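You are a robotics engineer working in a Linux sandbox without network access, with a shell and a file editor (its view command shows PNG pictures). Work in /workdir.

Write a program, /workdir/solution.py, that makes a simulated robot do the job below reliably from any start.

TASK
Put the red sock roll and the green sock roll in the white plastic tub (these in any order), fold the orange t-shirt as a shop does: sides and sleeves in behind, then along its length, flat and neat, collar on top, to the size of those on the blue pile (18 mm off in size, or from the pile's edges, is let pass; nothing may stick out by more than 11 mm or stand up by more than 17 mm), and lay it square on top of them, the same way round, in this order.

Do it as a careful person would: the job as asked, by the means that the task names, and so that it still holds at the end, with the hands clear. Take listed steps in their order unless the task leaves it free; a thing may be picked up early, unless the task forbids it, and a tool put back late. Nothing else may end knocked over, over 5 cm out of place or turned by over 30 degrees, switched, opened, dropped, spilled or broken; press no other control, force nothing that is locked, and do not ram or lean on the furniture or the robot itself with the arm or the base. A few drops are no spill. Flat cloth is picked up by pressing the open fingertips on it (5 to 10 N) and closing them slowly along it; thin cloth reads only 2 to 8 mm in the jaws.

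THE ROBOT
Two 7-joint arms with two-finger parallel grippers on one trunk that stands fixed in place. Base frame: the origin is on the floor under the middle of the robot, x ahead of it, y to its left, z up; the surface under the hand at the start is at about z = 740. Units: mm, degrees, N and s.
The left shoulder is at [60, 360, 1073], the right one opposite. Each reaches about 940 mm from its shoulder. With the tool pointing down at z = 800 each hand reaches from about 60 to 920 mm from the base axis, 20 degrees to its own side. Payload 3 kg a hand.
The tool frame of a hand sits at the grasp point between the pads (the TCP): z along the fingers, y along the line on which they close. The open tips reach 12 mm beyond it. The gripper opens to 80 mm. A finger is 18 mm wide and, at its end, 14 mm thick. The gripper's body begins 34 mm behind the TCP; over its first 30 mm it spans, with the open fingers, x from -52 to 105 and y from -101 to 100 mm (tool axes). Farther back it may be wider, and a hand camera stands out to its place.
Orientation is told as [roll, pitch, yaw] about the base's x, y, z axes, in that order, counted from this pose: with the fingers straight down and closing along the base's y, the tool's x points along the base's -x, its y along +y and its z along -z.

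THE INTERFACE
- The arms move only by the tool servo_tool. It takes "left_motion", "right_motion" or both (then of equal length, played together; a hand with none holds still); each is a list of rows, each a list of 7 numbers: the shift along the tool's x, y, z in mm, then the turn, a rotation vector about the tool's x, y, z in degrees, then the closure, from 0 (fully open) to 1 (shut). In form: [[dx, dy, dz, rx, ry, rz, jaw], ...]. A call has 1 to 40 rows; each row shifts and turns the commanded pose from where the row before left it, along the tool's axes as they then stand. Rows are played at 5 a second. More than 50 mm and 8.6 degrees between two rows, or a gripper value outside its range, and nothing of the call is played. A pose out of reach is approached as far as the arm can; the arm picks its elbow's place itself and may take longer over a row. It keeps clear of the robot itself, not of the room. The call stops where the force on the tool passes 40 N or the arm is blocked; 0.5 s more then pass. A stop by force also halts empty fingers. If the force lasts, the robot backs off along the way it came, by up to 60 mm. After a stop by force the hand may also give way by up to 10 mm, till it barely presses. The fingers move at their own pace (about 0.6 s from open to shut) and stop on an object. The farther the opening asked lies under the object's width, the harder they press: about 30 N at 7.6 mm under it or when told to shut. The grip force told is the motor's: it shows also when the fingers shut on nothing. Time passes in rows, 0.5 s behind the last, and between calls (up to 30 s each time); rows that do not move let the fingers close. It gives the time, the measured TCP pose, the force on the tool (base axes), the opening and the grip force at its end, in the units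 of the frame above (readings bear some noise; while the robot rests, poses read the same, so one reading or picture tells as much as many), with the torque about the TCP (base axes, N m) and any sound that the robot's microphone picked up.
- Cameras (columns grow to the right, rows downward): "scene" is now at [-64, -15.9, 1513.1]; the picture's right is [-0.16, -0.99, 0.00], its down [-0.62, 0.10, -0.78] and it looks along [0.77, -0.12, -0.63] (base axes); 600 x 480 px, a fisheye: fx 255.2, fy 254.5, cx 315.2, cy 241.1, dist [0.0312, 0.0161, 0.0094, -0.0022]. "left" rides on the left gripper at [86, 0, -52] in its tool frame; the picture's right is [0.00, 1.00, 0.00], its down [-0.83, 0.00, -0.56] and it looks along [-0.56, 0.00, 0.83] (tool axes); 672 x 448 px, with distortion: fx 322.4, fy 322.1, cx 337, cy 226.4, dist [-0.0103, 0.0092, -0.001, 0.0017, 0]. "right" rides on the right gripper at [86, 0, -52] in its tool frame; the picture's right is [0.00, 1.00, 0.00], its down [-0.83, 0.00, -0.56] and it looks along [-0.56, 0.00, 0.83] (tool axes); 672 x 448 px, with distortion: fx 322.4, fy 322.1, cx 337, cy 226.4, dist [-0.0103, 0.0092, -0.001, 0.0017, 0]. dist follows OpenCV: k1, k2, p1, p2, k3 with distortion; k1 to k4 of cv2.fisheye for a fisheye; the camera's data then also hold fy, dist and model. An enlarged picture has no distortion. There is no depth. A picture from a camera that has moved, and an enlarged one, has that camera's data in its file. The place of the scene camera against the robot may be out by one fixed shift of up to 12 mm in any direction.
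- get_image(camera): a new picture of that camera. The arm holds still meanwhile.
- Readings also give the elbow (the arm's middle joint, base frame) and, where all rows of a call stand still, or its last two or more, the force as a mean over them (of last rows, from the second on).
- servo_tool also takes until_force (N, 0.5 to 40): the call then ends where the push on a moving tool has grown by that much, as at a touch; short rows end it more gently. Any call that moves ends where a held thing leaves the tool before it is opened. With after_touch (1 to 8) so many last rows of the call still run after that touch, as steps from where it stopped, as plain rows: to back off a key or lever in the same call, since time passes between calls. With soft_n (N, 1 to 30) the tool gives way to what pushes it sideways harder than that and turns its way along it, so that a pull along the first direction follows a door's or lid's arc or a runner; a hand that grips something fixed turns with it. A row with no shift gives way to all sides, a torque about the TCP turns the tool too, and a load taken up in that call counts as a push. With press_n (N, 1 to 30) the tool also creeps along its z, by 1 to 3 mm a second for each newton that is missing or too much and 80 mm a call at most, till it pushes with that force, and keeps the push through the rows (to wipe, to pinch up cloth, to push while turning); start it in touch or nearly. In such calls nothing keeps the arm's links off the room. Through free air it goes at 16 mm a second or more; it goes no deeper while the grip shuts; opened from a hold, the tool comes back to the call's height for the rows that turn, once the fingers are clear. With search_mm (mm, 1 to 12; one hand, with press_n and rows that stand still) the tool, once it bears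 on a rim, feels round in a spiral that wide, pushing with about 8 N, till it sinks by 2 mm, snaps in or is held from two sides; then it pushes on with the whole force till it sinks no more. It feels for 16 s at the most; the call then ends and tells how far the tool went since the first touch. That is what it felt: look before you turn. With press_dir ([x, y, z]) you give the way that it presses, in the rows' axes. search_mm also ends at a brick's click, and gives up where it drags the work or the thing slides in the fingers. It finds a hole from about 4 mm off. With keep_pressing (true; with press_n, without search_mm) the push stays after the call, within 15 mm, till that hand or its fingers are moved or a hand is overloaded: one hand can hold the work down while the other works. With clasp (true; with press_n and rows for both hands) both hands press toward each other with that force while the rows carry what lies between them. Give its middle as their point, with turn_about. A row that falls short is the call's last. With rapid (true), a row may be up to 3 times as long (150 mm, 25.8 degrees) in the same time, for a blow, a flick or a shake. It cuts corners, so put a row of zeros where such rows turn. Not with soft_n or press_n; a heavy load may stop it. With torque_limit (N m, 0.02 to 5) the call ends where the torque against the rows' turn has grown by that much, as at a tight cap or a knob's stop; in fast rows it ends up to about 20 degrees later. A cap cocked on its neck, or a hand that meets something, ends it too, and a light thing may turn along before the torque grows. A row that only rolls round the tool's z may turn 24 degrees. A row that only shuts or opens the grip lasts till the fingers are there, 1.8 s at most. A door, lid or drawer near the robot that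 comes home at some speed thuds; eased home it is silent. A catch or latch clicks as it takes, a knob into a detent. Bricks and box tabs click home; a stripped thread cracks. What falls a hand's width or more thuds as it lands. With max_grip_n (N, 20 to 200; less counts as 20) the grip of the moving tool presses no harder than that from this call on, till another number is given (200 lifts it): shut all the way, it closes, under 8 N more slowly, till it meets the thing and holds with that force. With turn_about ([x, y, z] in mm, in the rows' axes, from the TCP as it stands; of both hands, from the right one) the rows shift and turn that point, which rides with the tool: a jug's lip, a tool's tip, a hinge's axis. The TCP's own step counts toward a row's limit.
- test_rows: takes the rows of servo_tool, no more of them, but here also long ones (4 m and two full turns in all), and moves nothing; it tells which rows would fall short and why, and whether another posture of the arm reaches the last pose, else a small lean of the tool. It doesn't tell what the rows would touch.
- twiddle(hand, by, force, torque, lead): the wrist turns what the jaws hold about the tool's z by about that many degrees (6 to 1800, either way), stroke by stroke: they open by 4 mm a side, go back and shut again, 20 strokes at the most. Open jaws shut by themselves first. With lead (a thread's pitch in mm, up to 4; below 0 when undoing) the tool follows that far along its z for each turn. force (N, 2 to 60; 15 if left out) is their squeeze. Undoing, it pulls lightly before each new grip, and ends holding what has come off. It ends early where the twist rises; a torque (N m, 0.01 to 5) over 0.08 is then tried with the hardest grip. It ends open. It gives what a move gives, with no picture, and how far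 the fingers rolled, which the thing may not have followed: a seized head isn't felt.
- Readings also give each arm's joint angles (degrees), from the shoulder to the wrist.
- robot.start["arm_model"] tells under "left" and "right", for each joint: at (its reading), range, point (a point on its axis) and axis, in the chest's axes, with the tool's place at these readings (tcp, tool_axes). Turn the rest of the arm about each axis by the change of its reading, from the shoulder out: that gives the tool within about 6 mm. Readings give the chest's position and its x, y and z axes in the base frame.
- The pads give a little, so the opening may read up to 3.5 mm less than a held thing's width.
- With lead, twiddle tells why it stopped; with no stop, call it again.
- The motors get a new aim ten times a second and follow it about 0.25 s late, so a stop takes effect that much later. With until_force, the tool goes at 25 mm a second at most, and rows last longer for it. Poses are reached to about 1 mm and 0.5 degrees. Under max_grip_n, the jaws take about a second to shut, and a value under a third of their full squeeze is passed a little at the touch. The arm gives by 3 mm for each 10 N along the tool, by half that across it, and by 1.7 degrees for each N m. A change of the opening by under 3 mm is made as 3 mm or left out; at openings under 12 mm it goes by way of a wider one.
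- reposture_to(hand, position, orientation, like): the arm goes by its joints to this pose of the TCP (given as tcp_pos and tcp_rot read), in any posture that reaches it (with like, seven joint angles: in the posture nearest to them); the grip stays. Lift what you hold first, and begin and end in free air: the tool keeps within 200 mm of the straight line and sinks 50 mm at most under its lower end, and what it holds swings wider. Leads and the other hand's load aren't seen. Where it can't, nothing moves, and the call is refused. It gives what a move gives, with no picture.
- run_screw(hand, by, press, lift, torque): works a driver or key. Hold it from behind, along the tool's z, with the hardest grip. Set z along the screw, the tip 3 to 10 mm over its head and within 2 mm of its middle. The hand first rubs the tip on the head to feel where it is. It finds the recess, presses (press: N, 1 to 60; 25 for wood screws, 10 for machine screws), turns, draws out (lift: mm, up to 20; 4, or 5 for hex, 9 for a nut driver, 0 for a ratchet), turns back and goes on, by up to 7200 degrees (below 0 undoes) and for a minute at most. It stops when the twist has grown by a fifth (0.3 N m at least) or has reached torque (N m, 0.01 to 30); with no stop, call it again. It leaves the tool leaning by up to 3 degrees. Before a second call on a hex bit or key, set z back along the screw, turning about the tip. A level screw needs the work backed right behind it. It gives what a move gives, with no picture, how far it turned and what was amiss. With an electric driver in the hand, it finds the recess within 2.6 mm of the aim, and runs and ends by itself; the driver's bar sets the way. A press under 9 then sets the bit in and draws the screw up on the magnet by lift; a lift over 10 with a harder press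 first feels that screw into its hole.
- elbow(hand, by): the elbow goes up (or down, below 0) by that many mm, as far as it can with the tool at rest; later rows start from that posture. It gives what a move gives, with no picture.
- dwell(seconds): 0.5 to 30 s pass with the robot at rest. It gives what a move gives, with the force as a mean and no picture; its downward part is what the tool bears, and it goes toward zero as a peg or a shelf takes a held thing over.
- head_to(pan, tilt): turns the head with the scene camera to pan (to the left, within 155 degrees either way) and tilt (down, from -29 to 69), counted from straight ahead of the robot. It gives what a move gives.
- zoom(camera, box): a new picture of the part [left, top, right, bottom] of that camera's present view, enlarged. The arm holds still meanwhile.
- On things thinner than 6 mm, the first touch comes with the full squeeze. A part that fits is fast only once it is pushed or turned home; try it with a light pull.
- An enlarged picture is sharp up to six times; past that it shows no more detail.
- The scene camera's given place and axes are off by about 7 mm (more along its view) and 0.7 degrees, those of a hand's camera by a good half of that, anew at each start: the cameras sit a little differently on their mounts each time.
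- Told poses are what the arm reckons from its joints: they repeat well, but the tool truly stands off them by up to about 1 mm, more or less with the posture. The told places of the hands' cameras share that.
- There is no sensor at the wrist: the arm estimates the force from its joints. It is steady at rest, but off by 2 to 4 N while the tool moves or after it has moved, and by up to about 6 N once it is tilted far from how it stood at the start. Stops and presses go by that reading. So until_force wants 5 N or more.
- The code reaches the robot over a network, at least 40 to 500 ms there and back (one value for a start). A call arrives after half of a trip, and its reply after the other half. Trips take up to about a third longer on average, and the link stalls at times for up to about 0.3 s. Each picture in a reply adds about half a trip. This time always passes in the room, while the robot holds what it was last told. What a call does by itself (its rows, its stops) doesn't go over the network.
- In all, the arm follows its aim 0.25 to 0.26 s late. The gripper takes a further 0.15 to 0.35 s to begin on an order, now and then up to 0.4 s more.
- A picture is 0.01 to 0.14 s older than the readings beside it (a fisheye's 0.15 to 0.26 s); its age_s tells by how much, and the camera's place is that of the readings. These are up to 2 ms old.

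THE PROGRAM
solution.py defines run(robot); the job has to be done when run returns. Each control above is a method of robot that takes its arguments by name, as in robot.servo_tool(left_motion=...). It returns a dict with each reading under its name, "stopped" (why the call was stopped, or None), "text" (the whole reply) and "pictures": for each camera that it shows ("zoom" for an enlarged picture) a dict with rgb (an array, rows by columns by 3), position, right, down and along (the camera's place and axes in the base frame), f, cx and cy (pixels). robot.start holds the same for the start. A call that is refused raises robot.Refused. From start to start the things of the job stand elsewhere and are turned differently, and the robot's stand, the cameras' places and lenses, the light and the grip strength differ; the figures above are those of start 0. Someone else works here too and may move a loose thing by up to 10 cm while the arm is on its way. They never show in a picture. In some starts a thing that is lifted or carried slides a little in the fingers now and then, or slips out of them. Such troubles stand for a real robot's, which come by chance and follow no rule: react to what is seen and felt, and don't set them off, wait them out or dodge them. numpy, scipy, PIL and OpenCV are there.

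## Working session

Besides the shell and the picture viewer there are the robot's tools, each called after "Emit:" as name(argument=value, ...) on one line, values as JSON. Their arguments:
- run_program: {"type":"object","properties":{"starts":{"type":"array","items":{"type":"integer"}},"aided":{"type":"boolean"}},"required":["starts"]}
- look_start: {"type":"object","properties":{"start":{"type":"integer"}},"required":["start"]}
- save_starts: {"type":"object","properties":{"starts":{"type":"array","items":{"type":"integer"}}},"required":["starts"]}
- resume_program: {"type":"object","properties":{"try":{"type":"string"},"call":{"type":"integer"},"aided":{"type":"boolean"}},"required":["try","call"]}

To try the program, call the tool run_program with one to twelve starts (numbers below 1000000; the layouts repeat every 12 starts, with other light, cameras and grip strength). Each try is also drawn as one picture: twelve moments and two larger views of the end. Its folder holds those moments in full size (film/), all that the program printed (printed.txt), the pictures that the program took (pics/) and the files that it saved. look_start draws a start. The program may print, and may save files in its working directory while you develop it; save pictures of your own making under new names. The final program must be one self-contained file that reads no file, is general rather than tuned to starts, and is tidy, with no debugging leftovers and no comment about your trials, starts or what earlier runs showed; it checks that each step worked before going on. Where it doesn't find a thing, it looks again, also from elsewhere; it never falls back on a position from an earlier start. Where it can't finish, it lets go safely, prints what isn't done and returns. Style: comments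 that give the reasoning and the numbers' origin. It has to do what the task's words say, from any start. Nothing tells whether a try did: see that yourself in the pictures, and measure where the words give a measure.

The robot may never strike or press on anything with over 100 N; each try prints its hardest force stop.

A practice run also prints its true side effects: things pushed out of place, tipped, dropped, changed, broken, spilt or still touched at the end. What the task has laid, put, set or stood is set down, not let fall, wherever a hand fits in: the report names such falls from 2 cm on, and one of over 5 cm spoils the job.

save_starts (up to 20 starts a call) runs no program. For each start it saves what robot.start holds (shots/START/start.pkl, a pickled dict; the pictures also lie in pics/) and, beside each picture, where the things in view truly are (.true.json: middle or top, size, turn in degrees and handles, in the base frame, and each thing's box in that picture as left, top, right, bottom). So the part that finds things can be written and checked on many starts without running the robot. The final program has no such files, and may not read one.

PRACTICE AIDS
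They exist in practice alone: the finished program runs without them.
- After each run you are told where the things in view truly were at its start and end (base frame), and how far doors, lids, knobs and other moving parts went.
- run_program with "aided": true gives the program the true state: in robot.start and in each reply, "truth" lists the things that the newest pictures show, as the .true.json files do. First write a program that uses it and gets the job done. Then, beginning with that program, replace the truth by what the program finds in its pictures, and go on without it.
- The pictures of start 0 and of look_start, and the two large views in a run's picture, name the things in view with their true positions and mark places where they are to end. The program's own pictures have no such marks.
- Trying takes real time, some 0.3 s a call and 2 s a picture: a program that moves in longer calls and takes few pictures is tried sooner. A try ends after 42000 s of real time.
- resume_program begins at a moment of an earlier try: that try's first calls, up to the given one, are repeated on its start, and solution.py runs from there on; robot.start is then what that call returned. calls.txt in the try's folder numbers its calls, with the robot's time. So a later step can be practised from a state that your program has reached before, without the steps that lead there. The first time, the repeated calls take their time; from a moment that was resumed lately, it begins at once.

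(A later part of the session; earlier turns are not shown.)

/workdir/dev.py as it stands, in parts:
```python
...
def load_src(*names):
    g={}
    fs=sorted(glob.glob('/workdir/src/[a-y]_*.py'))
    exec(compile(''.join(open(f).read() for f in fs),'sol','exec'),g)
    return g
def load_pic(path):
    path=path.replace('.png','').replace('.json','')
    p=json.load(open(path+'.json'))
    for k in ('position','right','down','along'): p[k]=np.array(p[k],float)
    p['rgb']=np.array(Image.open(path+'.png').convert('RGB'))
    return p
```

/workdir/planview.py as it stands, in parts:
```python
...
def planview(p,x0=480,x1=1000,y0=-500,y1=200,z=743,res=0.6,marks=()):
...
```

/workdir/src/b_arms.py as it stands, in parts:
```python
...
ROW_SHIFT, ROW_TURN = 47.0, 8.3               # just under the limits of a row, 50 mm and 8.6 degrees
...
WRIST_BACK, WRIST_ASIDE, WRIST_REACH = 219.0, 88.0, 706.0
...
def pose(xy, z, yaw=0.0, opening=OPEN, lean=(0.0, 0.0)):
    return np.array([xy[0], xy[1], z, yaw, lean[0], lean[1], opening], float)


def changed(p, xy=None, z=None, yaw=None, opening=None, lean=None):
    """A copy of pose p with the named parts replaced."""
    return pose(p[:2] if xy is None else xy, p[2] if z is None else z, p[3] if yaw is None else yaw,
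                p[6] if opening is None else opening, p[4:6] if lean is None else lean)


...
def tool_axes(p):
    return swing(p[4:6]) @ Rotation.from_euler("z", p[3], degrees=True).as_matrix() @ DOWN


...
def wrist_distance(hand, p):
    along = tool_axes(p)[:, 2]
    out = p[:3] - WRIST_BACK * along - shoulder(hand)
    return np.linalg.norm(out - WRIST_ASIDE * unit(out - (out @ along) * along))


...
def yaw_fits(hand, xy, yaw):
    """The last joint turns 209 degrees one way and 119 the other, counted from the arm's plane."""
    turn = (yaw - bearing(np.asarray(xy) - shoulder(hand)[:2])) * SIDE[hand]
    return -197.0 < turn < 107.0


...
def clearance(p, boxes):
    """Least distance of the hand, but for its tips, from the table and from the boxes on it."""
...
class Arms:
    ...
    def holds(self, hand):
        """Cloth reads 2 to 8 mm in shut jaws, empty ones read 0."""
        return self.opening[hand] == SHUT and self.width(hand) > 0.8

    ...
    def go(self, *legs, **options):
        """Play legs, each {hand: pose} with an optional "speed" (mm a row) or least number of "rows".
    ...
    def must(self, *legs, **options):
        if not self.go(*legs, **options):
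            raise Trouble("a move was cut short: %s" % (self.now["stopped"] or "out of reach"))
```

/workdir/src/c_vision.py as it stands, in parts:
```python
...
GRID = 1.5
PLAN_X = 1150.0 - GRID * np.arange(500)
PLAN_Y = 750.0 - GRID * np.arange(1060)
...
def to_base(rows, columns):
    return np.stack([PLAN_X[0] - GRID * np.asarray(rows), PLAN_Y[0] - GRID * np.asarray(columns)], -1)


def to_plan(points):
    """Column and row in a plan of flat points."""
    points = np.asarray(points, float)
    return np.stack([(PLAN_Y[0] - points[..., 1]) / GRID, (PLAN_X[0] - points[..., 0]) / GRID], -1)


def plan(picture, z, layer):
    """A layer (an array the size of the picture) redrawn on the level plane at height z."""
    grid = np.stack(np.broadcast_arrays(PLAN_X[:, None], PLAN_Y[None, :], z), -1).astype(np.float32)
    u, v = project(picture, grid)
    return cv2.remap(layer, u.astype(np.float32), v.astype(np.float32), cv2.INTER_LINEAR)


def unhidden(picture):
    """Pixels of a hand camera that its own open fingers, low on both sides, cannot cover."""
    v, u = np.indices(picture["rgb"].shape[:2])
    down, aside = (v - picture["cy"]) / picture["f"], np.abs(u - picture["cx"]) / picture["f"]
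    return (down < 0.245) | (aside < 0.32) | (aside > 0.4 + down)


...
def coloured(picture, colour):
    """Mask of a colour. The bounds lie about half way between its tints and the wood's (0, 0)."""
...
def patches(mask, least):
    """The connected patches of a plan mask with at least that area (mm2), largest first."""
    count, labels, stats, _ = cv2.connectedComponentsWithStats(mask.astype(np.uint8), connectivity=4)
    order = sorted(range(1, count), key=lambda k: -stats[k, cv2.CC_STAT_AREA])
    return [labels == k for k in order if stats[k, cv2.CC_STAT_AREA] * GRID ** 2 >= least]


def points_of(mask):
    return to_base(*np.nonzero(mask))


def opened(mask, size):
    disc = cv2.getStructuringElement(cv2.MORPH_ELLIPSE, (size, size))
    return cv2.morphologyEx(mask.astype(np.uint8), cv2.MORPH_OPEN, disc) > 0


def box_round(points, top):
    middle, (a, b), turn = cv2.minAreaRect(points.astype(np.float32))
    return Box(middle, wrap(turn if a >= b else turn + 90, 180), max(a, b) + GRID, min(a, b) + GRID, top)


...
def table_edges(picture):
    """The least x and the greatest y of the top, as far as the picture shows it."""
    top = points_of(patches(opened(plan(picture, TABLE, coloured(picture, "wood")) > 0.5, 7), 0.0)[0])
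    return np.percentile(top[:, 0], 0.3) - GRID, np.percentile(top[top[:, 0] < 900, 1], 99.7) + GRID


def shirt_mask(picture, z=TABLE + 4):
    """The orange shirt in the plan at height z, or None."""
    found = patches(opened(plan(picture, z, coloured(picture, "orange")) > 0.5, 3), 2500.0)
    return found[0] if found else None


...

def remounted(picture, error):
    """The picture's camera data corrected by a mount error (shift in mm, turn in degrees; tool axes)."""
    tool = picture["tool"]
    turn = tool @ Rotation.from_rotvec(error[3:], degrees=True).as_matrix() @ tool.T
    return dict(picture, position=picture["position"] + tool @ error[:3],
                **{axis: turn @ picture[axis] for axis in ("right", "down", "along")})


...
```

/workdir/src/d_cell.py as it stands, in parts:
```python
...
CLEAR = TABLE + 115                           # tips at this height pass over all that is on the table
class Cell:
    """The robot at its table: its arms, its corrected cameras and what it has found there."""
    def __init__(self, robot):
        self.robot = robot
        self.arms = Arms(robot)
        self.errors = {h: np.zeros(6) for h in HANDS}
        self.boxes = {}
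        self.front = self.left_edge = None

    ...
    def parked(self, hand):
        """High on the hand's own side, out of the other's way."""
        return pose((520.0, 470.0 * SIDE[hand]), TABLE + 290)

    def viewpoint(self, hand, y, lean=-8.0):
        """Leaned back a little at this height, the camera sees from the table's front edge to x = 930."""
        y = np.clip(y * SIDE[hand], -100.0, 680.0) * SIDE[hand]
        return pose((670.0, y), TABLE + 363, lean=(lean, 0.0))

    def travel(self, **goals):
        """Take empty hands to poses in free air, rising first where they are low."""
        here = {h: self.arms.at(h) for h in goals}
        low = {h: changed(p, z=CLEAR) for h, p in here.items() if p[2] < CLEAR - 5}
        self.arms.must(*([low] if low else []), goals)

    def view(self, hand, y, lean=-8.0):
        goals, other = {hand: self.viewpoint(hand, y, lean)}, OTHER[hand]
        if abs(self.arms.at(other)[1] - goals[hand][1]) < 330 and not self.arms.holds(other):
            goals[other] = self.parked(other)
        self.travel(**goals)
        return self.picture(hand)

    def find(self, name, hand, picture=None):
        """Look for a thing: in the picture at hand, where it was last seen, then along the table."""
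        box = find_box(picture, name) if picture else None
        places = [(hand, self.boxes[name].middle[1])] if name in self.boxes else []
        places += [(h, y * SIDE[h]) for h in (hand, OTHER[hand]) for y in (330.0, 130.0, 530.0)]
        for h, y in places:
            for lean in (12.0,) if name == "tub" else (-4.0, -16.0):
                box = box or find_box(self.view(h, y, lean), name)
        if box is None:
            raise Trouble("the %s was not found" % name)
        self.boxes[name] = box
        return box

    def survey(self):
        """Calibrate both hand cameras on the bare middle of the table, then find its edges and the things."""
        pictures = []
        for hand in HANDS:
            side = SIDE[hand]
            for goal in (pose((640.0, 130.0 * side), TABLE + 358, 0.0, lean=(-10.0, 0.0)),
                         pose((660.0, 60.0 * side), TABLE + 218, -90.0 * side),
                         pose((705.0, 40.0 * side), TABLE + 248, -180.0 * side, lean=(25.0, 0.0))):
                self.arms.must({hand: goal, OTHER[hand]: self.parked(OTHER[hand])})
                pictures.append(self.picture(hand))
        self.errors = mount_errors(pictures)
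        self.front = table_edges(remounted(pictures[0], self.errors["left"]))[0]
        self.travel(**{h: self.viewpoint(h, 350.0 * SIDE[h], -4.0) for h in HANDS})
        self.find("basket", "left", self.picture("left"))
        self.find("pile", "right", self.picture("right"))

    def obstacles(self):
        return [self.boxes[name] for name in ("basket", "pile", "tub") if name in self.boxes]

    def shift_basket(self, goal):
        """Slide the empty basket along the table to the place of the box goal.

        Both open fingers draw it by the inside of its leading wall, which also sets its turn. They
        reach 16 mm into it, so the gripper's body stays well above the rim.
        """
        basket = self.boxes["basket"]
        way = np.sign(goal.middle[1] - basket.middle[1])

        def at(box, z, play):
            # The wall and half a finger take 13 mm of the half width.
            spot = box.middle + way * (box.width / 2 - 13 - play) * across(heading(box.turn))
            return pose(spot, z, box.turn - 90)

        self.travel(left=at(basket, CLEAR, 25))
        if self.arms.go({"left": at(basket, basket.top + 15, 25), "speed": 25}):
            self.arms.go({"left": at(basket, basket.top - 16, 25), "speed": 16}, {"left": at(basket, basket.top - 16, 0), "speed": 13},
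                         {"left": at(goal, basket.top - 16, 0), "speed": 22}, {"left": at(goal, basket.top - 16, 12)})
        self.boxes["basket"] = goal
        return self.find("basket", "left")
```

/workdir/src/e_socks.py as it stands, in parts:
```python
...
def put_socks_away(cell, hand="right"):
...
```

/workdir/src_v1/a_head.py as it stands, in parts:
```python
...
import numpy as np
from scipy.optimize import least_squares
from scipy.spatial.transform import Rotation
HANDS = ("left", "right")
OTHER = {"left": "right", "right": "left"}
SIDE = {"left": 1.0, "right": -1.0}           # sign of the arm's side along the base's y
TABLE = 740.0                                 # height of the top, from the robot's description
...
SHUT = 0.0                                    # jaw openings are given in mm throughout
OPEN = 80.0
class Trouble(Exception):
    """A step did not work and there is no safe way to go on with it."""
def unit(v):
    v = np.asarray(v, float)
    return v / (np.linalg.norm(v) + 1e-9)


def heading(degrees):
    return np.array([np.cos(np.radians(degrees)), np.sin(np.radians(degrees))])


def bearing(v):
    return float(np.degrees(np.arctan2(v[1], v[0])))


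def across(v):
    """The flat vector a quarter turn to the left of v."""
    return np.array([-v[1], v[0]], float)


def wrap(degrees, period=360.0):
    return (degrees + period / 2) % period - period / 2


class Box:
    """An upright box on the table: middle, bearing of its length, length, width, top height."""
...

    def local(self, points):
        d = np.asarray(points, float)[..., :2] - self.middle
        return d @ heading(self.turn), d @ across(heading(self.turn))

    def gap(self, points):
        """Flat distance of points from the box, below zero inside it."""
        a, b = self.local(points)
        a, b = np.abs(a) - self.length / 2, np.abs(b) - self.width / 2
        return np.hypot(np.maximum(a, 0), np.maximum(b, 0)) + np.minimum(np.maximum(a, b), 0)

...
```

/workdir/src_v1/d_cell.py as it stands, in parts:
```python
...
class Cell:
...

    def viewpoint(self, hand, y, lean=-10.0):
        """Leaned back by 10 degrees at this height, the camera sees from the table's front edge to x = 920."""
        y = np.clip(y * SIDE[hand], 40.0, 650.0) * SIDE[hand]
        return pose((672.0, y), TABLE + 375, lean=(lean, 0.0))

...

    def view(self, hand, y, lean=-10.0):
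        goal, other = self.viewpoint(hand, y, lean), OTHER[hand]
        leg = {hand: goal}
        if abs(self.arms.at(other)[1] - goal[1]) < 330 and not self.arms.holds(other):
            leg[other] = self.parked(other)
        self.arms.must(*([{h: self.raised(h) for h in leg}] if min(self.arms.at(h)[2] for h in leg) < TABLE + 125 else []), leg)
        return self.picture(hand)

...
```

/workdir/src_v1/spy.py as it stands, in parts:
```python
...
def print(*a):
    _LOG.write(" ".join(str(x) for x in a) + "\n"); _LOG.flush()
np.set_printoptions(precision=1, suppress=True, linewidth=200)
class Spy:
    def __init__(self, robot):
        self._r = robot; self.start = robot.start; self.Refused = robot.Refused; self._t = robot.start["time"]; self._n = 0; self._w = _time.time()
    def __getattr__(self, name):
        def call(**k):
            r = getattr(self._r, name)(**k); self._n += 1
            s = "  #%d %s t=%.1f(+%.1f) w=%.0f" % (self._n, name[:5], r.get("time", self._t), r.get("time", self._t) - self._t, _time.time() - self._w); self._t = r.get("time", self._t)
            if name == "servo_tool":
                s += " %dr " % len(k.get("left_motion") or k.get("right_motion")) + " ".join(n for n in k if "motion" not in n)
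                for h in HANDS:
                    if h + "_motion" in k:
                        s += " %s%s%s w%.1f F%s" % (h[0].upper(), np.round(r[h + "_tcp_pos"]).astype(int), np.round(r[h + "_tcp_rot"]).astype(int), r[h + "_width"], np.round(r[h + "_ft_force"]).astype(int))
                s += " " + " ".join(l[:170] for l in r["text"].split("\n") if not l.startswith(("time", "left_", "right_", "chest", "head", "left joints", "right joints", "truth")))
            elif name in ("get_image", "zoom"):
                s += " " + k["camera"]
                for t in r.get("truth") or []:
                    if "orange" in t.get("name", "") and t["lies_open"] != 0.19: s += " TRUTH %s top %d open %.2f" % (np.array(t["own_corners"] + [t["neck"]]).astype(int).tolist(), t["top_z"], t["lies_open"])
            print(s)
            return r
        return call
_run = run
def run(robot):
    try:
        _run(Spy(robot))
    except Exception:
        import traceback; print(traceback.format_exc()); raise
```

```bash
cd /workdir && python3 - <<'E'
s=open('src/c_vision.py').read()
s=s.replace("PLAN_X = 1150.0 - GRID * np.arange(500)","PLAN_X = 1270.0 - GRID * np.arange(560)")
a=s.index("def shirt_mask"); b=s.index("def remounted")
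s=s[:a]+s[b:]
open('src/c_vision.py','w').write(s)
s=open('src/d_cell.py').read()
a=s.index("    def shift_basket")
s=s[:a]+'''    def slide(self, name, hand, goal, contact):
        """Slide a thing to the place of the box goal, and look where it came to stand.

        contact(box, play) is the hand's pose against the box, or that many mm short of it. Both
        open fingers bear on the thing, 94 mm apart, so that it takes the hand's turn as well.
        """
        box = self.boxes[name]
        start = contact(box, 22.0)
        self.travel(**{hand: changed(start, z=CLEAR)})
        if self.arms.go({hand: changed(start, z=box.top + 12), "speed": 30}, {hand: start, "speed": 14}):
            self.arms.go({hand: contact(box, 0.0), "speed": 11}, {hand: contact(goal, 0.0), "speed": 24}, {hand: contact(goal, 14.0)})
            self.boxes[name] = goal
        return self.find(name, hand)

    def move_basket(self, goal):
        """Push the empty basket away by its near wall, or draw it back by the inside of that wall."""
        def contact(box, play):
            # Half a finger is 9 mm. The tips reach 22 mm below the rim, so the body stays above it.
            beyond = -9 - play if pushing else 14 + play
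            return pose(box.middle + (beyond - box.length / 2) * heading(box.turn), box.top - 22, box.turn)

        pushing = goal.middle[0] > self.boxes["basket"].middle[0]
        return self.slide("basket", "left", goal, contact)

    def move_pile(self, goal):
        """Push the pile sideways by its lower shirt, which carries what lies on it."""
        def contact(box, play):
            # The folded shirts narrow toward the fold, so their sides slant by about 4 degrees.
            # The lean keeps all but the tips off the upper layers.
            inward = way * across(heading(box.turn - 4 * way))
            return pose(box.middle - (112 + play) * inward, TABLE + 11, box.turn + 90 - 4 * way, OPEN, (15 if way > 0 else 25) * inward)

        way = np.sign(goal.middle[1] - self.boxes["pile"].middle[1])
        return self.slide("pile", "right", goal, contact)
'''
s=s.replace('''            for lean in (12.0,) if name == "tub" else (-4.0, -16.0):
''','''            far = name == "tub" or name in self.boxes and self.boxes[name].middle[0] > 850
            for lean in (14.0, 26.0) if far else (-6.0, -16.0):
''')
s=s.replace("def viewpoint(self, hand, y, lean=-8.0)","def viewpoint(self, hand, y, lean=-10.0)").replace("def view(self, hand, y, lean=-8.0)","def view(self, hand, y, lean=-10.0)")
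s=s.replace("self.front = self.left_edge = None","self.front = None")
s=s.replace("350.0 * SIDE[h], -4.0)","350.0 * SIDE[h], -6.0)")
open('src/d_cell.py','w').write(s)
s=open('src/a_head.py').read()
s=s.replace('''    def local(self''','''    def moved(self, middle, turn):
        return Box(middle, turn, self.length, self.width, self.top)

    def local(self''')
s=s.replace("from scipy.optimize","from scipy.ndimage import map_coordinates\nfrom scipy.optimize")
open('src/a_head.py','w').write(s)
E
rm src/f_cloth.py
cat > src/f_outline.py <<'E'


# ---------------------------------------------------------------- the shirt's outline
# Points of the flat shirt are given as (aside, down): mm from its middle line and from the line
# through the collar's tips. The figures are measured on pictures of the shirt lying flat.

NECK = [(0, 18), (30, 13), (57, 0), (69, 11)]
SHOULDER = [(152, 44), (215, 80)]
CUFF = [(273, 127), (222, 212)]
HALF_WIDTH, LENGTH = 180.0, 485.0


def mirrored(points):
    return [(-aside, down) for aside, down in reversed(points)]


# Stretches of the outline, all running round the shirt the same way, for the side with aside > 0.
TOP_PART = mirrored(NECK[1:]) + NECK + SHOULDER
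SLEEVE_PART = NECK + SHOULDER + CUFF
HEM_PART = [(HALF_WIDTH, LENGTH - 140), (HALF_WIDTH, LENGTH), (HALF_WIDTH - 170, LENGTH)]


class Lie:
    """How a flat part of the shirt lies: where its pattern's origin is, and the bearing of "down"."""

    def __init__(self, origin, turn, misfit=0.0):
        self.origin, self.turn, self.misfit = np.asarray(origin, float), turn, misfit

    def at(self, points):
        points = np.asarray(points, float)
        return self.origin + points[..., 1:] * heading(self.turn) - points[..., :1] * across(heading(self.turn))

    def pattern(self, points):
        d = np.asarray(points, float) - self.origin
        return np.stack([-d @ across(heading(self.turn)), d @ heading(self.turn)], -1)


class Sight:
    """The shirt as one picture shows it on the level plane at height z."""

    def __init__(self, picture, z, front):
        self.picture = picture
        found = patches(opened(plan(picture, z, coloured(picture, "orange")) > 0.5, 3), 2500.0)
        if not found:
            raise Trouble("the shirt is not in view")
        self.mask = found[0]
        self.points = points_of(self.mask)
        # Where the cloth hangs over the table's edge or leaves the picture, its outline tells nothing.
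        shown = plan(picture, z, unhidden(picture).astype(np.float32)) > 0.9
        self.known = (cv2.erode(shown.astype(np.uint8), np.ones((5, 5))) > 0) & (PLAN_X[:, None] > front)
        depth = [cv2.distanceTransform(m.astype(np.uint8), cv2.DIST_L2, 5) for m in (~self.mask, self.mask)]
        self.outside = GRID * (depth[0] - depth[1] + self.mask - 0.5)
        contours = cv2.findContours(self.mask.astype(np.uint8), cv2.RETR_EXTERNAL, cv2.CHAIN_APPROX_NONE)[0]
        columns, rows = max(contours, key=len)[:, 0].T
        self.rim = to_base(rows, columns)[self.known[rows, columns]]

    def _errors(self, points, wanted, order):
        """By how much points are farther out of the cloth than wanted. Unseen ones count as 3 mm."""
        columns, rows = np.moveaxis(to_plan(points), -1, 0)
        error = map_coordinates(self.outside, [rows, columns], order=order, mode="nearest") - wanted
        return np.where(map_coordinates(self.known, [rows, columns], order=0), error, 3.0)

    def fit(self, part, side, turn, leeway):
        """The lie at which a stretch of the pattern, on that side (1 or -1), best follows the outline.

        Probes 4 mm inside and outside of the stretch are tried all along the outline and at all
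        turns within the leeway, and the best tries are refined. The misfit is their mean error in mm.
        """
        corners = np.array(part, float)
        run = np.r_[0.0, np.cumsum(np.linalg.norm(np.diff(corners, axis=0), axis=1))]
        line = np.stack([np.interp(np.arange(0.0, run[-1], 8.0), run, c) for c in corners.T], 1)
        step = np.gradient(line, axis=0)
        outward = np.c_[step[:, 1], -step[:, 0]] / np.linalg.norm(step, axis=1)[:, None]
        probes = np.vstack([line + 4 * outward, line - 4 * outward]) * (side, 1)
        wanted = np.repeat([4.0, -4.0], len(line))
        anchor = line[len(line) // 2] * (side, 1)
        tries = []
        for angle in np.arange(turn - leeway, turn + leeway + 1, 5.0):
            shape = Lie((0, 0), angle).at(probes - anchor)
            cost = np.minimum(np.abs(self._errors(self.rim[::3, None] + shape, wanted, 0)), 12).mean(1)
            tries.append((cost.min(), *self.rim[::3][cost.argmin()], angle))
        lies = []
        for _, *guess in sorted(tries)[:3]:
            best = least_squares(lambda g: self._errors(Lie(g[:2], g[2]).at(probes - anchor), wanted, 1), guess,
                                 loss="cauchy", f_scale=2.0, diff_step=None, x_scale=(1, 1, 0.4), max_nfev=20)
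            lies.append(Lie(Lie(best.x[:2], best.x[2]).at(-anchor), best.x[2], np.minimum(np.abs(best.fun), 12).mean()))
        return min(lies, key=lambda lie: lie.misfit)

    def tip(self, direction):
        """The shirt's farthest point that way, and the direction from it into the cloth."""
        reach = self.points @ direction
        tip = self.points[reach > reach.max() - 3].mean(0)
        return tip, unit(self.points[np.linalg.norm(self.points - tip, axis=1) < 45].mean(0) - tip)

    def edge(self, lie, side, begin, end):
        """How far aside, at those two distances down, the straight line along one long edge runs."""
        aside, down = lie.pattern(self.points).T
        steps = np.arange(begin, end, 10.0)
        bands = [(d + 5, (side * aside[(down >= d) & (down < d + 10)]).max()) for d in steps if ((down >= d) & (down < d + 10)).any()]
        at, reach = np.array(bands).T
        line = least_squares(lambda k: np.interp(at, (begin, end), k) - reach, [np.median(reach)] * 2, loss="cauchy", f_scale=2.0)
        return side * line.x
E
cat > src/g_cloth.py <<'E'


# ---------------------------------------------------------------- handling cloth

PINCH_FORCE = 7.0                             # the middle of the 5 to 10 N that flat cloth wants
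PINCH = 40.0                                  # opening that gathers a ridge of 20 mm between the pads
RIDGE = PINCH / 2
LOOSE = 48.0                                  # opening that leaves the ridge room to lie down


def touching(p, level=TABLE):
    """Pose p at the height at which the lowest corner of its fingers, 18 by 14 mm, meets the level."""
    axes = tool_axes(p)
    return changed(p, z=level + 9 * abs(axes[2, 0]) + (p[6] / 2 + 14) * abs(axes[2, 1]))


def pinch_pose(cell, hand, xy, ridge, opening=PINCH, slack=0.0):
    """The best pose that pinches up a ridge with about that bearing at the flat point xy.

    The hand leans where reach or the things on the table ask for it, rather about the line of
    closing than along it, since both tips should touch.
    """
    options = [(abs(tilt) + 3 * abs(cant) + 0.8 * abs(off) + 0.1 * abs(yaw - ridge), yaw, tilt, cant)
               for off in np.arange(-slack, slack + 1, 10.0) for k in range(-2, 3)
               for yaw in [ridge + off + 180 * k] if yaw_fits(hand, xy, yaw)
               for tilt in range(-36, 21, 4) for cant in (-12, -6, 0, 6, 12)]
    for _, yaw, tilt, cant in sorted(options):
        p = touching(pose(xy, TABLE, yaw, opening, tilt * heading(yaw) + cant * across(heading(yaw))))
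        if wrist_distance(hand, p) <= WRIST_REACH and clearance(p, cell.obstacles()) >= 5:
            return p
    raise Trouble("the %s hand cannot pinch at %s" % (hand, np.round(xy)))


def pinch(cell, **grips):
    """Press the open tips on the cloth and shut them."""
    arms = cell.arms

    def above(height, speed):
        return {**{h: changed(p, z=p[2] + height) for h, p in grips.items()}, "speed": speed}

    arms.must(above(85, ROW_SHIFT), above(35, 25), above(9, 13))
    here = {h: arms.at(h) for h in grips}
    # Pressing creeps at 16 mm a second or more, so four rows cover the last 9 mm.
    arms.go({**here, "rows": 4}, {h: changed(p, opening=SHUT) for h, p in here.items()}, press_n=PINCH_FORCE)
    if not all(arms.holds(h) for h in grips):
        raise Trouble("a pinch caught no cloth")


def pinch_tip(cell, hand, tip, inward):
    """Take a corner of the shirt, with the ridge running into the cloth."""
    ridge = -90 * SIDE[hand] + wrap(bearing(inward) + 90 * SIDE[hand])
    pinch(cell, **{hand: pinch_pose(cell, hand, tip + 17 * inward, ridge, 46.0, slack=40.0)})


def carry(cell, *legs, **options):
    """Move hands that hold the shirt, and make sure that they still do."""
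    holding = [h for h in HANDS if cell.arms.holds(h)]
    done = cell.arms.go(*legs, **options)
    if not all(cell.arms.holds(h) for h in holding if cell.arms.opening[h] == SHUT):
        raise Trouble("the shirt slipped out of the fingers")
    if not done and not options:
        raise Trouble("a move with the shirt was cut short: %s" % (cell.arms.now["stopped"] or "out of reach"))
    return done


def release(poses):
    """The legs that let the cloth go at these poses and rise from it."""
    loose = {h: changed(p, opening=LOOSE) for h, p in poses.items() if h in HANDS}
    return [loose, {**{h: changed(p, z=p[2] + 40) for h, p in loose.items()}, "speed": 20},
            {h: changed(p, z=max(p[2] + 60, CLEAR)) for h, p in loose.items()}]


def let_go(cell):
    """Lay whatever the hands hold on the middle of the table, and open them."""
    arms = cell.arms
    holding = [h for h in HANDS if arms.holds(h)]
    idle = {h: changed(arms.at(h), opening=OPEN) for h in HANDS if h not in holding}
    if idle:
        arms.go(idle)
        cell.travel(**{h: cell.parked(h) for h in idle})
    if holding:
        spots = {h: pose((680.0, 70.0 + 130 * SIDE[h]), TABLE + 70, -80 * SIDE[h], SHUT) for h in holding}
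        arms.go({h: changed(p, z=max(arms.at(h)[2], TABLE + 250)) for h, p in spots.items()}, spots)
        arms.go(*release({h: arms.at(h) for h in holding}))


def look(cell, hand, y, z=TABLE + 3):
    return Sight(cell.view(hand, y), z, cell.front + 4)
E
cat > src/h_open.py <<'E'


# ---------------------------------------------------------------- opening the shirt out
# The lowest point of a hanging cloth is a corner, and a cloth that is trailed onto the table lies
# with that corner bare at its end. From a cuff it is the opposite corner of the hem. Held by
# those two, the other sleeve hangs free, and its shoulder is on the same side as the hem corner.

DIAGONAL = 520.0                              # cuff to hem corner is 577 mm, less the grips and some slack


def empty_basket(cell):
    """Lift the heap out and trail it onto the table between the pile and the basket."""
    arms = cell.arms
    for height in (53.0, 35.0, 20.0, 20.0, None):
        picture = cell.view("left", cell.boxes["basket"].middle[1], -6.0)
        basket = cell.find("basket", "left", picture)
        cloth = points_of(opened(plan(picture, TABLE + 40, coloured(picture, "orange")) > 0.5, 5))
        cloth = cloth[basket.gap(cloth) < -12]
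        if len(cloth) * GRID ** 2 < 400:
            return
        if height is None:
            raise Trouble("the shirt is still in the basket")
        middle = cloth[np.argmin(np.linalg.norm(cloth - cloth.mean(0), axis=1))]
        along, aside = basket.local(middle)
        middle = basket.middle + np.clip(along, -120, 120) * heading(basket.turn) + np.clip(aside, -65, 65) * across(heading(basket.turn))
        grip = pose(middle, TABLE + height, basket.turn, PINCH)
        begin = max(cell.boxes["pile"].corners()[:, 1].max() + 50, -300.0)
        end = basket.corners()[:, 1].min() - 70
        try:
            arms.must({"left": changed(grip, z=CLEAR), "right": cell.parked("right")}, {"left": grip, "speed": 25},
                      {"left": changed(grip, opening=SHUT)})
            if arms.holds("left"):
                # The heap hangs 250 mm low. It goes down more gently than 45 degrees, so its end trails.
                last = pose((650.0, end), TABLE + 60, 0.0, SHUT)
                carry(cell, {"left": pose(middle, TABLE + 350, 0.0, SHUT)}, {"left": pose((650.0, begin), TABLE + 300, 0.0, SHUT)})
                carry(cell, {"left": pose((650.0, begin + 15), TABLE + 265, 0.0, SHUT)}, {"left": last, "speed": 40}, *release({"left": last}))
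        except Trouble as trouble:
            print("heap:", trouble)
            let_go(cell)


def trail_and_take_end(cell, hand):
    """Hang the shirt from the hand, trail it toward the hand's side and take its end with the other."""
    other, side = OTHER[hand], SIDE[hand]

    def spot(x, y, height):
        return pose((x, 20.0 + y * side), TABLE + height, -55.0 * side, SHUT)

    # The shirt hangs 550 mm low from a corner.
    carry(cell, {hand: changed(cell.arms.at(hand), z=TABLE + 150), other: cell.parked(other)}, {hand: spot(700, -80, 610)}, {hand: spot(720, -110, 590), "rows": 2})
    carry(cell, {hand: spot(670, 30, 470)}, {hand: spot(570, 320, 150), other: cell.viewpoint(other, 20.0 - 120 * side)})
    sight = Sight(cell.picture(other), TABLE + 4, cell.front + 4)
    away = sight.points - cell.arms.at(hand)[:2]
    low = away[:, 1] * side < -60
    if not low.any():
        raise Trouble("the end of the shirt is not in view")
    pinch_tip(cell, other, *sight.tip(unit(away[low][np.argmax(np.linalg.norm(away[low], axis=1))])))


def pair(x, y, span, height, lead=(0.0, 0.0), yaw=85.0):
    """Both shut hands side by side about y. The left one is ahead by lead, in x and in height."""
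    return {"left": pose((x + lead[0], y + span / 2), TABLE + height + lead[1], -yaw, SHUT),
            "right": pose((x, y - span / 2), TABLE + height, yaw, SHUT)}


def draw_apart(cell, place, span):
    """Lift the shirt to place(span). False if it comes taut before the hands are that far apart."""
    arms = cell.arms
    sure = min(np.linalg.norm(arms.at("left")[:3] - arms.at("right")[:3]) + 20, span - 10)
    carry(cell, {h: changed(arms.at(h), z=max(arms.at(h)[2], TABLE + 80)) for h in HANDS}, place(sure))
    return carry(cell, {**place(span), "speed": 5}, until_force=10)


def lay_diagonal(cell):
    """Trail the part below the taut diagonal onto the table, and let the right hand go."""
    # That part hangs 340 mm low. The hands draw it in beyond the table's edge and come back.
    end = {"left": pose((575.0, 250.0), TABLE + 40, -85.0, SHUT), "right": pose((575.0, -170.0), TABLE + 55, 85.0, SHUT)}
    carry(cell, pair(830, 40, DIAGONAL, 375), pair(720, 40, DIAGONAL, 270), pair(470, 40, DIAGONAL, 110), end,
          *release({"right": end["right"]}))


def take_by_side(cell):
    """End with the right hand on a shoulder and the left on the hem corner below it."""
    direction = np.array([0.0, -1.0])
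    for attempt in range(7):
        try:
            if not any(cell.arms.holds(h) for h in HANDS):
                pinch_tip(cell, "right", *find_shirt(cell).tip(direction))
                direction = heading(-90 + 70 * (-1) ** attempt)
            hand = "right" if cell.arms.holds("right") else "left"
            trail_and_take_end(cell, hand)
            if not draw_apart(cell, lambda span: pair(740, 40, span, 420), DIAGONAL):
                # The first grip was not on a corner, but the second is.
                carry(cell, {hand: changed(cell.arms.at(hand), opening=LOOSE)}, {hand: cell.parked(hand)})
                continue
            lay_diagonal(cell)
            sight = Sight(cell.view("right", -30.0), TABLE + 3, cell.front + 4)
            lie, wrong = sight.fit(SLEEVE_PART, 1, 142.0, 45.0), sight.fit(SLEEVE_PART, -1, -142.0, 45.0)
            print("sleeve", lie.origin, lie.turn, lie.misfit, "mirrored", wrong.origin, wrong.turn, wrong.misfit)
            if lie.misfit < min(wrong.misfit, 4.5):
                pinch(cell, right=pinch_pose(cell, "right", lie.at(SHOULDER_GRIP), lie.turn, slack=30.0))
                return
            cell.arms.must(*release({"left": cell.arms.at("left")}), {"left": cell.parked("left")})
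            if wrong.misfit < 4.5:            # the left hand had the cuff: begin again from the free sleeve
                tip = wrong.at(mirrored(CUFF)[1])
                pinch_tip(cell, "right", tip, unit(wrong.at((-200.0, 140.0)) - tip))
        except Trouble as trouble:
            print("opening the shirt:", trouble)
            let_go(cell)
    raise Trouble("the shirt could not be opened out")


def find_shirt(cell):
    """A sight of the whole shirt, wherever it lies on the table."""
    for hand, y in (("right", -120.0), ("left", 150.0), ("right", -400.0), ("left", 400.0)):
        try:
            sight = look(cell, hand, y, TABLE + 6)
        except Trouble:
            continue
        middle = sight.points[:, 1].mean()
        return sight if abs(middle - y) < 120 else look(cell, "left" if middle > 0 else "right", middle, TABLE + 6)
    raise Trouble("the shirt is not on the table")
E
cat > src/i_fold.py <<'E'


# ---------------------------------------------------------------- folding
# The shirt lies face up along the table with its collar to the right. Each fold is made the way
# it is done in the air: two hands pinch the ends of the fold's line and lift it, so that the
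# part beyond hangs down, and that part is trailed under as the line is laid down again.

FOLD = 107.0                                  # half the pile's width, aside of the middle line
SHOULDER_GRIP, HEM_GRIP = (FOLD, 44.0), (FOLD, LENGTH - 14)       # a whole finger inside the edge
SIDE_SPAN = HEM_GRIP[1] - SHOULDER_GRIP[1]
SIDE_HANG = CUFF[0][0] + FOLD - RIDGE         # how low the far cuff hangs from a fold's line


def spread(cell, lane, lead):
    """Draw the shirt over the table's front edge, away from the robot, which smooths its near side.

    The left hand is ahead by lead along the cloth if it holds the hem's corner, not the fold's line.
    """
    def at(x, height, slope):
        return pair(x, lane, SIDE_SPAN - 4, height, lead * heading(slope))

    draw_apart(cell, lambda span: pair(620, lane, span, SIDE_HANG + 60, (0.0, lead)), SIDE_SPAN - 4)
    end = at(cell.front + 290, 35, 50)
    carry(cell, at(cell.front - 70, SIDE_HANG + 30, 90), at(cell.front - 70, 230, 90), at(cell.front + 70, 140, 55),
          {**at(cell.front + 250, 80, 45), "speed": 40}, {**end, "speed": 25}, *release(end))


def fold_line(sight, side):
    """The two grips for the fold on the near (-1) or far (1) side, or None if they do not lie bare."""
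    top, hem = sight.fit(TOP_PART, side, 90.0, 30.0), sight.fit(HEM_PART, side, 90.0, 30.0)
    grips = top.at(np.multiply(SHOULDER_GRIP, (side, 1))), hem.at(np.multiply(HEM_GRIP, (side, 1)))
    print("fits", side, top.origin, top.turn, top.misfit, hem.origin, hem.turn, hem.misfit, grips, np.linalg.norm(grips[1] - grips[0]))
    if max(top.misfit, hem.misfit) > 4.5 or not SIDE_SPAN - 60 < np.linalg.norm(grips[1] - grips[0]) < SIDE_SPAN + 15:
        return None
    return top, hem, grips


def pinch_line(cell, right, left):
    ridge = bearing(left - right)
    pinch(cell, right=pinch_pose(cell, "right", right, ridge), left=pinch_pose(cell, "left", left, ridge - 180))


def fold_near_side(cell, lane):
    """Lift the whole shirt by the near fold's line and trail it toward the robot."""
    def at(x, height, speed):
        return {**pair(cell.front + x, lane, SIDE_SPAN, height, yaw=90.0), "speed": speed}

    carry(cell, at(340, SIDE_HANG + 20, ROW_SHIFT), at(380, SIDE_HANG + 15, 20))
    end = at(30 + RIDGE, 10, 25)
    carry(cell, at(340, 265, 32), at(170, 80, 36), end, *release(end))


def fold_far_side(cell, right, left, width):
    """Raise the far fold's line like a lid over the near fold, and tuck the far side under it."""
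    arms = cell.arms
    pinch_line(cell, right, left)
    held, inward = {h: arms.at(h) for h in HANDS}, across(unit(left - right))

    def at(way, height, speed):
        return {**{h: changed(p, xy=p[:2] + way * inward, z=TABLE + height) for h, p in held.items()}, "speed": speed}

    carry(cell, at(35, 60, 35), at(100, 135, 40), at(175, 170, 35))
    end = at(RIDGE + 2, 10, 22)
    carry(cell, at(172, 146, 25), at(110, 66, 30), end, *release(end))


def fold_onto_pile(cell, far, near):
    """Lift the strip by its middle, turn it and trail both halves onto the pile, the collar's on top."""
    arms, pile = cell.arms, cell.boxes["pile"]
    turn, span = bearing(far - near), np.linalg.norm(far - near)
    # The wrists pass each other only if the near hand leans back.
    pinch(cell, left=touching(pose(far, TABLE, turn - 180, PINCH)), right=touching(pose(near, TABLE, turn, PINCH, 20 * heading(turn))))

    def at(middle, z, angle, speed):
        half = span / 2 * heading(angle)
        return {"left": pose(middle + half, z, angle - 180, SHUT), "right": pose(middle - half, z, angle, SHUT, 20 * heading(angle)), "speed": speed}

    def over(along, height, speed):
        return at(pile.middle + (along + 4) * heading(pile.turn), pile.top + height, pile.turn + 90, speed)

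    hang, here = LENGTH / 2 - RIDGE, (far + near) / 2
    top = over(130, hang + 30, 40)
    way = [at(here + (top["left"][:2] / 2 + top["right"][:2] / 2 - here) * k, pile.top + hang + 30, turn + (pile.turn + 90 - turn) * k, 40)
           for k in np.linspace(0, 1, 5)]
    carry(cell, *way)
    end = over(-120 + RIDGE + 2, 14, 22)
    carry(cell, over(135, hang, 15), over(0, 80, 30), end, *release(end))
E
cat > src/x6.py <<'E'
def run(robot):
    cell = Cell(robot); arms = cell.arms
    try:
        cell.survey()
        put_socks_away(cell)
        print("socks done")
        empty_basket(cell)
        home = dict(cell.boxes); basket = home["basket"]
        print("heap done", basket.middle, basket.turn, basket.length)
        b = cell.move_basket(basket.moved((890 + basket.length / 2, max(basket.middle[1], 240)), 0.0)); print("basket", b.middle, b.turn)
        edge = table_edges(cell.view("left", 250))[1]
        hem = min(edge - 25, 360); lane = hem - 14 - SIDE_SPAN / 2; print("edge", edge, "lane", lane)
        take_by_side(cell)
        spread(cell, lane, 55.0)
        sight = look(cell, "left", lane - 20); found = fold_line(sight, -1)
        if not found: raise Trouble("near side")
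        pinch_line(cell, *found[2]); fold_near_side(cell, lane)
        sight = look(cell, "left", lane - 20); found = fold_line(sight, 1)
        if not found: raise Trouble("far side")
        top, hem, grips = found
        lie = Lie(top.origin, bearing(hem.at((0, LENGTH)) - top.origin)); e = sight.edge(lie, -1, 60, LENGTH - 20); print("fold 1", lie.origin, lie.turn, e)
        fold_far_side(cell, lie.at((e[0] + 212, lie.pattern(grips[0])[1])), lie.at((e[1] + 212, lie.pattern(grips[1])[1])), 212)
        sight = look(cell, "left", lane - 20, TABLE + 6)
        e0, e1 = sight.edge(lie, -1, 60, LENGTH - 20), sight.edge(lie, 1, 60, LENGTH - 20)
        P = lie.pattern(sight.points); mid = (e0 + e1).mean() / 2; P = P[np.abs(P[:, 0] - mid) < 70]; ends = np.percentile(P[:, 1], [0.1, 99.5])
        print("strip", e0, e1, e1 - e0, ends)
        pile = cell.find("pile", "right")
        goal = pile.moved((665, sight.points[:, 1].min() - 20 - 107), 0.0)
        if goal.middle[1] > pile.middle[1] + 25:
            pile = cell.move_pile(goal)
        print("pile", goal.middle, pile.middle, pile.turn)
        cell.travel(right=pose((540, lane - 150), CLEAR + 60, 0, PINCH, (20, 0)), left=pose((760, lane + 100), CLEAR + 60, -180, PINCH))
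        fold_onto_pile(cell, lie.at((e1.mean() - 14, ends.mean() + 2)), lie.at((e0.mean() + 20, ends.mean() + 2)))
        sight = look(cell, "right", pile.middle[1], pile.top + 12)
        b = box_round(sight.points, 0); print("packet", b.middle, b.turn, b.length, b.width)
        cell.travel(right=pose(pile.middle + (-20, -150), TABLE + 200, 90)); cell.picture("right")
        cell.travel(right=pose(pile.middle + (-120, 0), TABLE + 130, 0, OPEN, (30, 0))); cell.picture("right")
        b = cell.move_basket(basket); print("basket", b.middle, b.turn)
        if abs(pile.middle[1] - home["pile"].middle[1]) > 25:
            cell.move_pile(home["pile"])
    except Trouble as t:
        print("TROUBLE", t)
        robot.get_image(camera="scene")
E
python3 - <<'E'
s=open('/workdir/src/spy.py').read()
s=s.replace('''            print(s)
            return r
''','''            print(s)
            if PEEK and name == "servo_tool" and not set(k) & {"press_n"} and any(0.8 < r[h + "_width"] < 14 and r[h + "_tcp_pos"][2] > 880 for h in HANDS):
                self.zoom(camera="scene", box=[165, 70, 465, 370])
            return r
''').replace("class Spy:","PEEK = True\nclass Spy:").replace("        _run(Spy(robot))","        spy = Spy(robot)\n        if PEEK and robot.start['time'] == 0: spy.head_to(pan=3, tilt=35)\n        _run(spy)")
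open('/workdir/src/spy.py','w').write(s)
E
./build.sh src/x6.py; cat > t_fit.py <<'E'
from dev import *
import time
from planview import planview
g=load_src(); globals().update(g)
p=load_pic('runs/007_start2/pics/089_left'); t=time.time()
s=Sight(p,743,534); print(time.time()-t)
a=s.fit(SLEEVE_PART,1,142,45); print(time.time()-t); b=s.fit(SLEEVE_PART,-1,-142,45)
print(a.origin,a.turn,a.misfit,b.origin,b.turn,b.misfit)
im=planview(p,500,900,-500,100,743,0.7,marks=list(a.at(SLEEVE_PART))+[a.at(SHOULDER_GRIP)])
Image.fromarray(im).save('view/m.png')
E
python3 t_fit.py
```

```text
0.1217038631439209
0.16552996635437012
[ 731.47101225 -352.75106426] 134.15539880735534 0.8998511399214084 [  59.23180816 -465.89134617] -363.3818087788429 3.0
```

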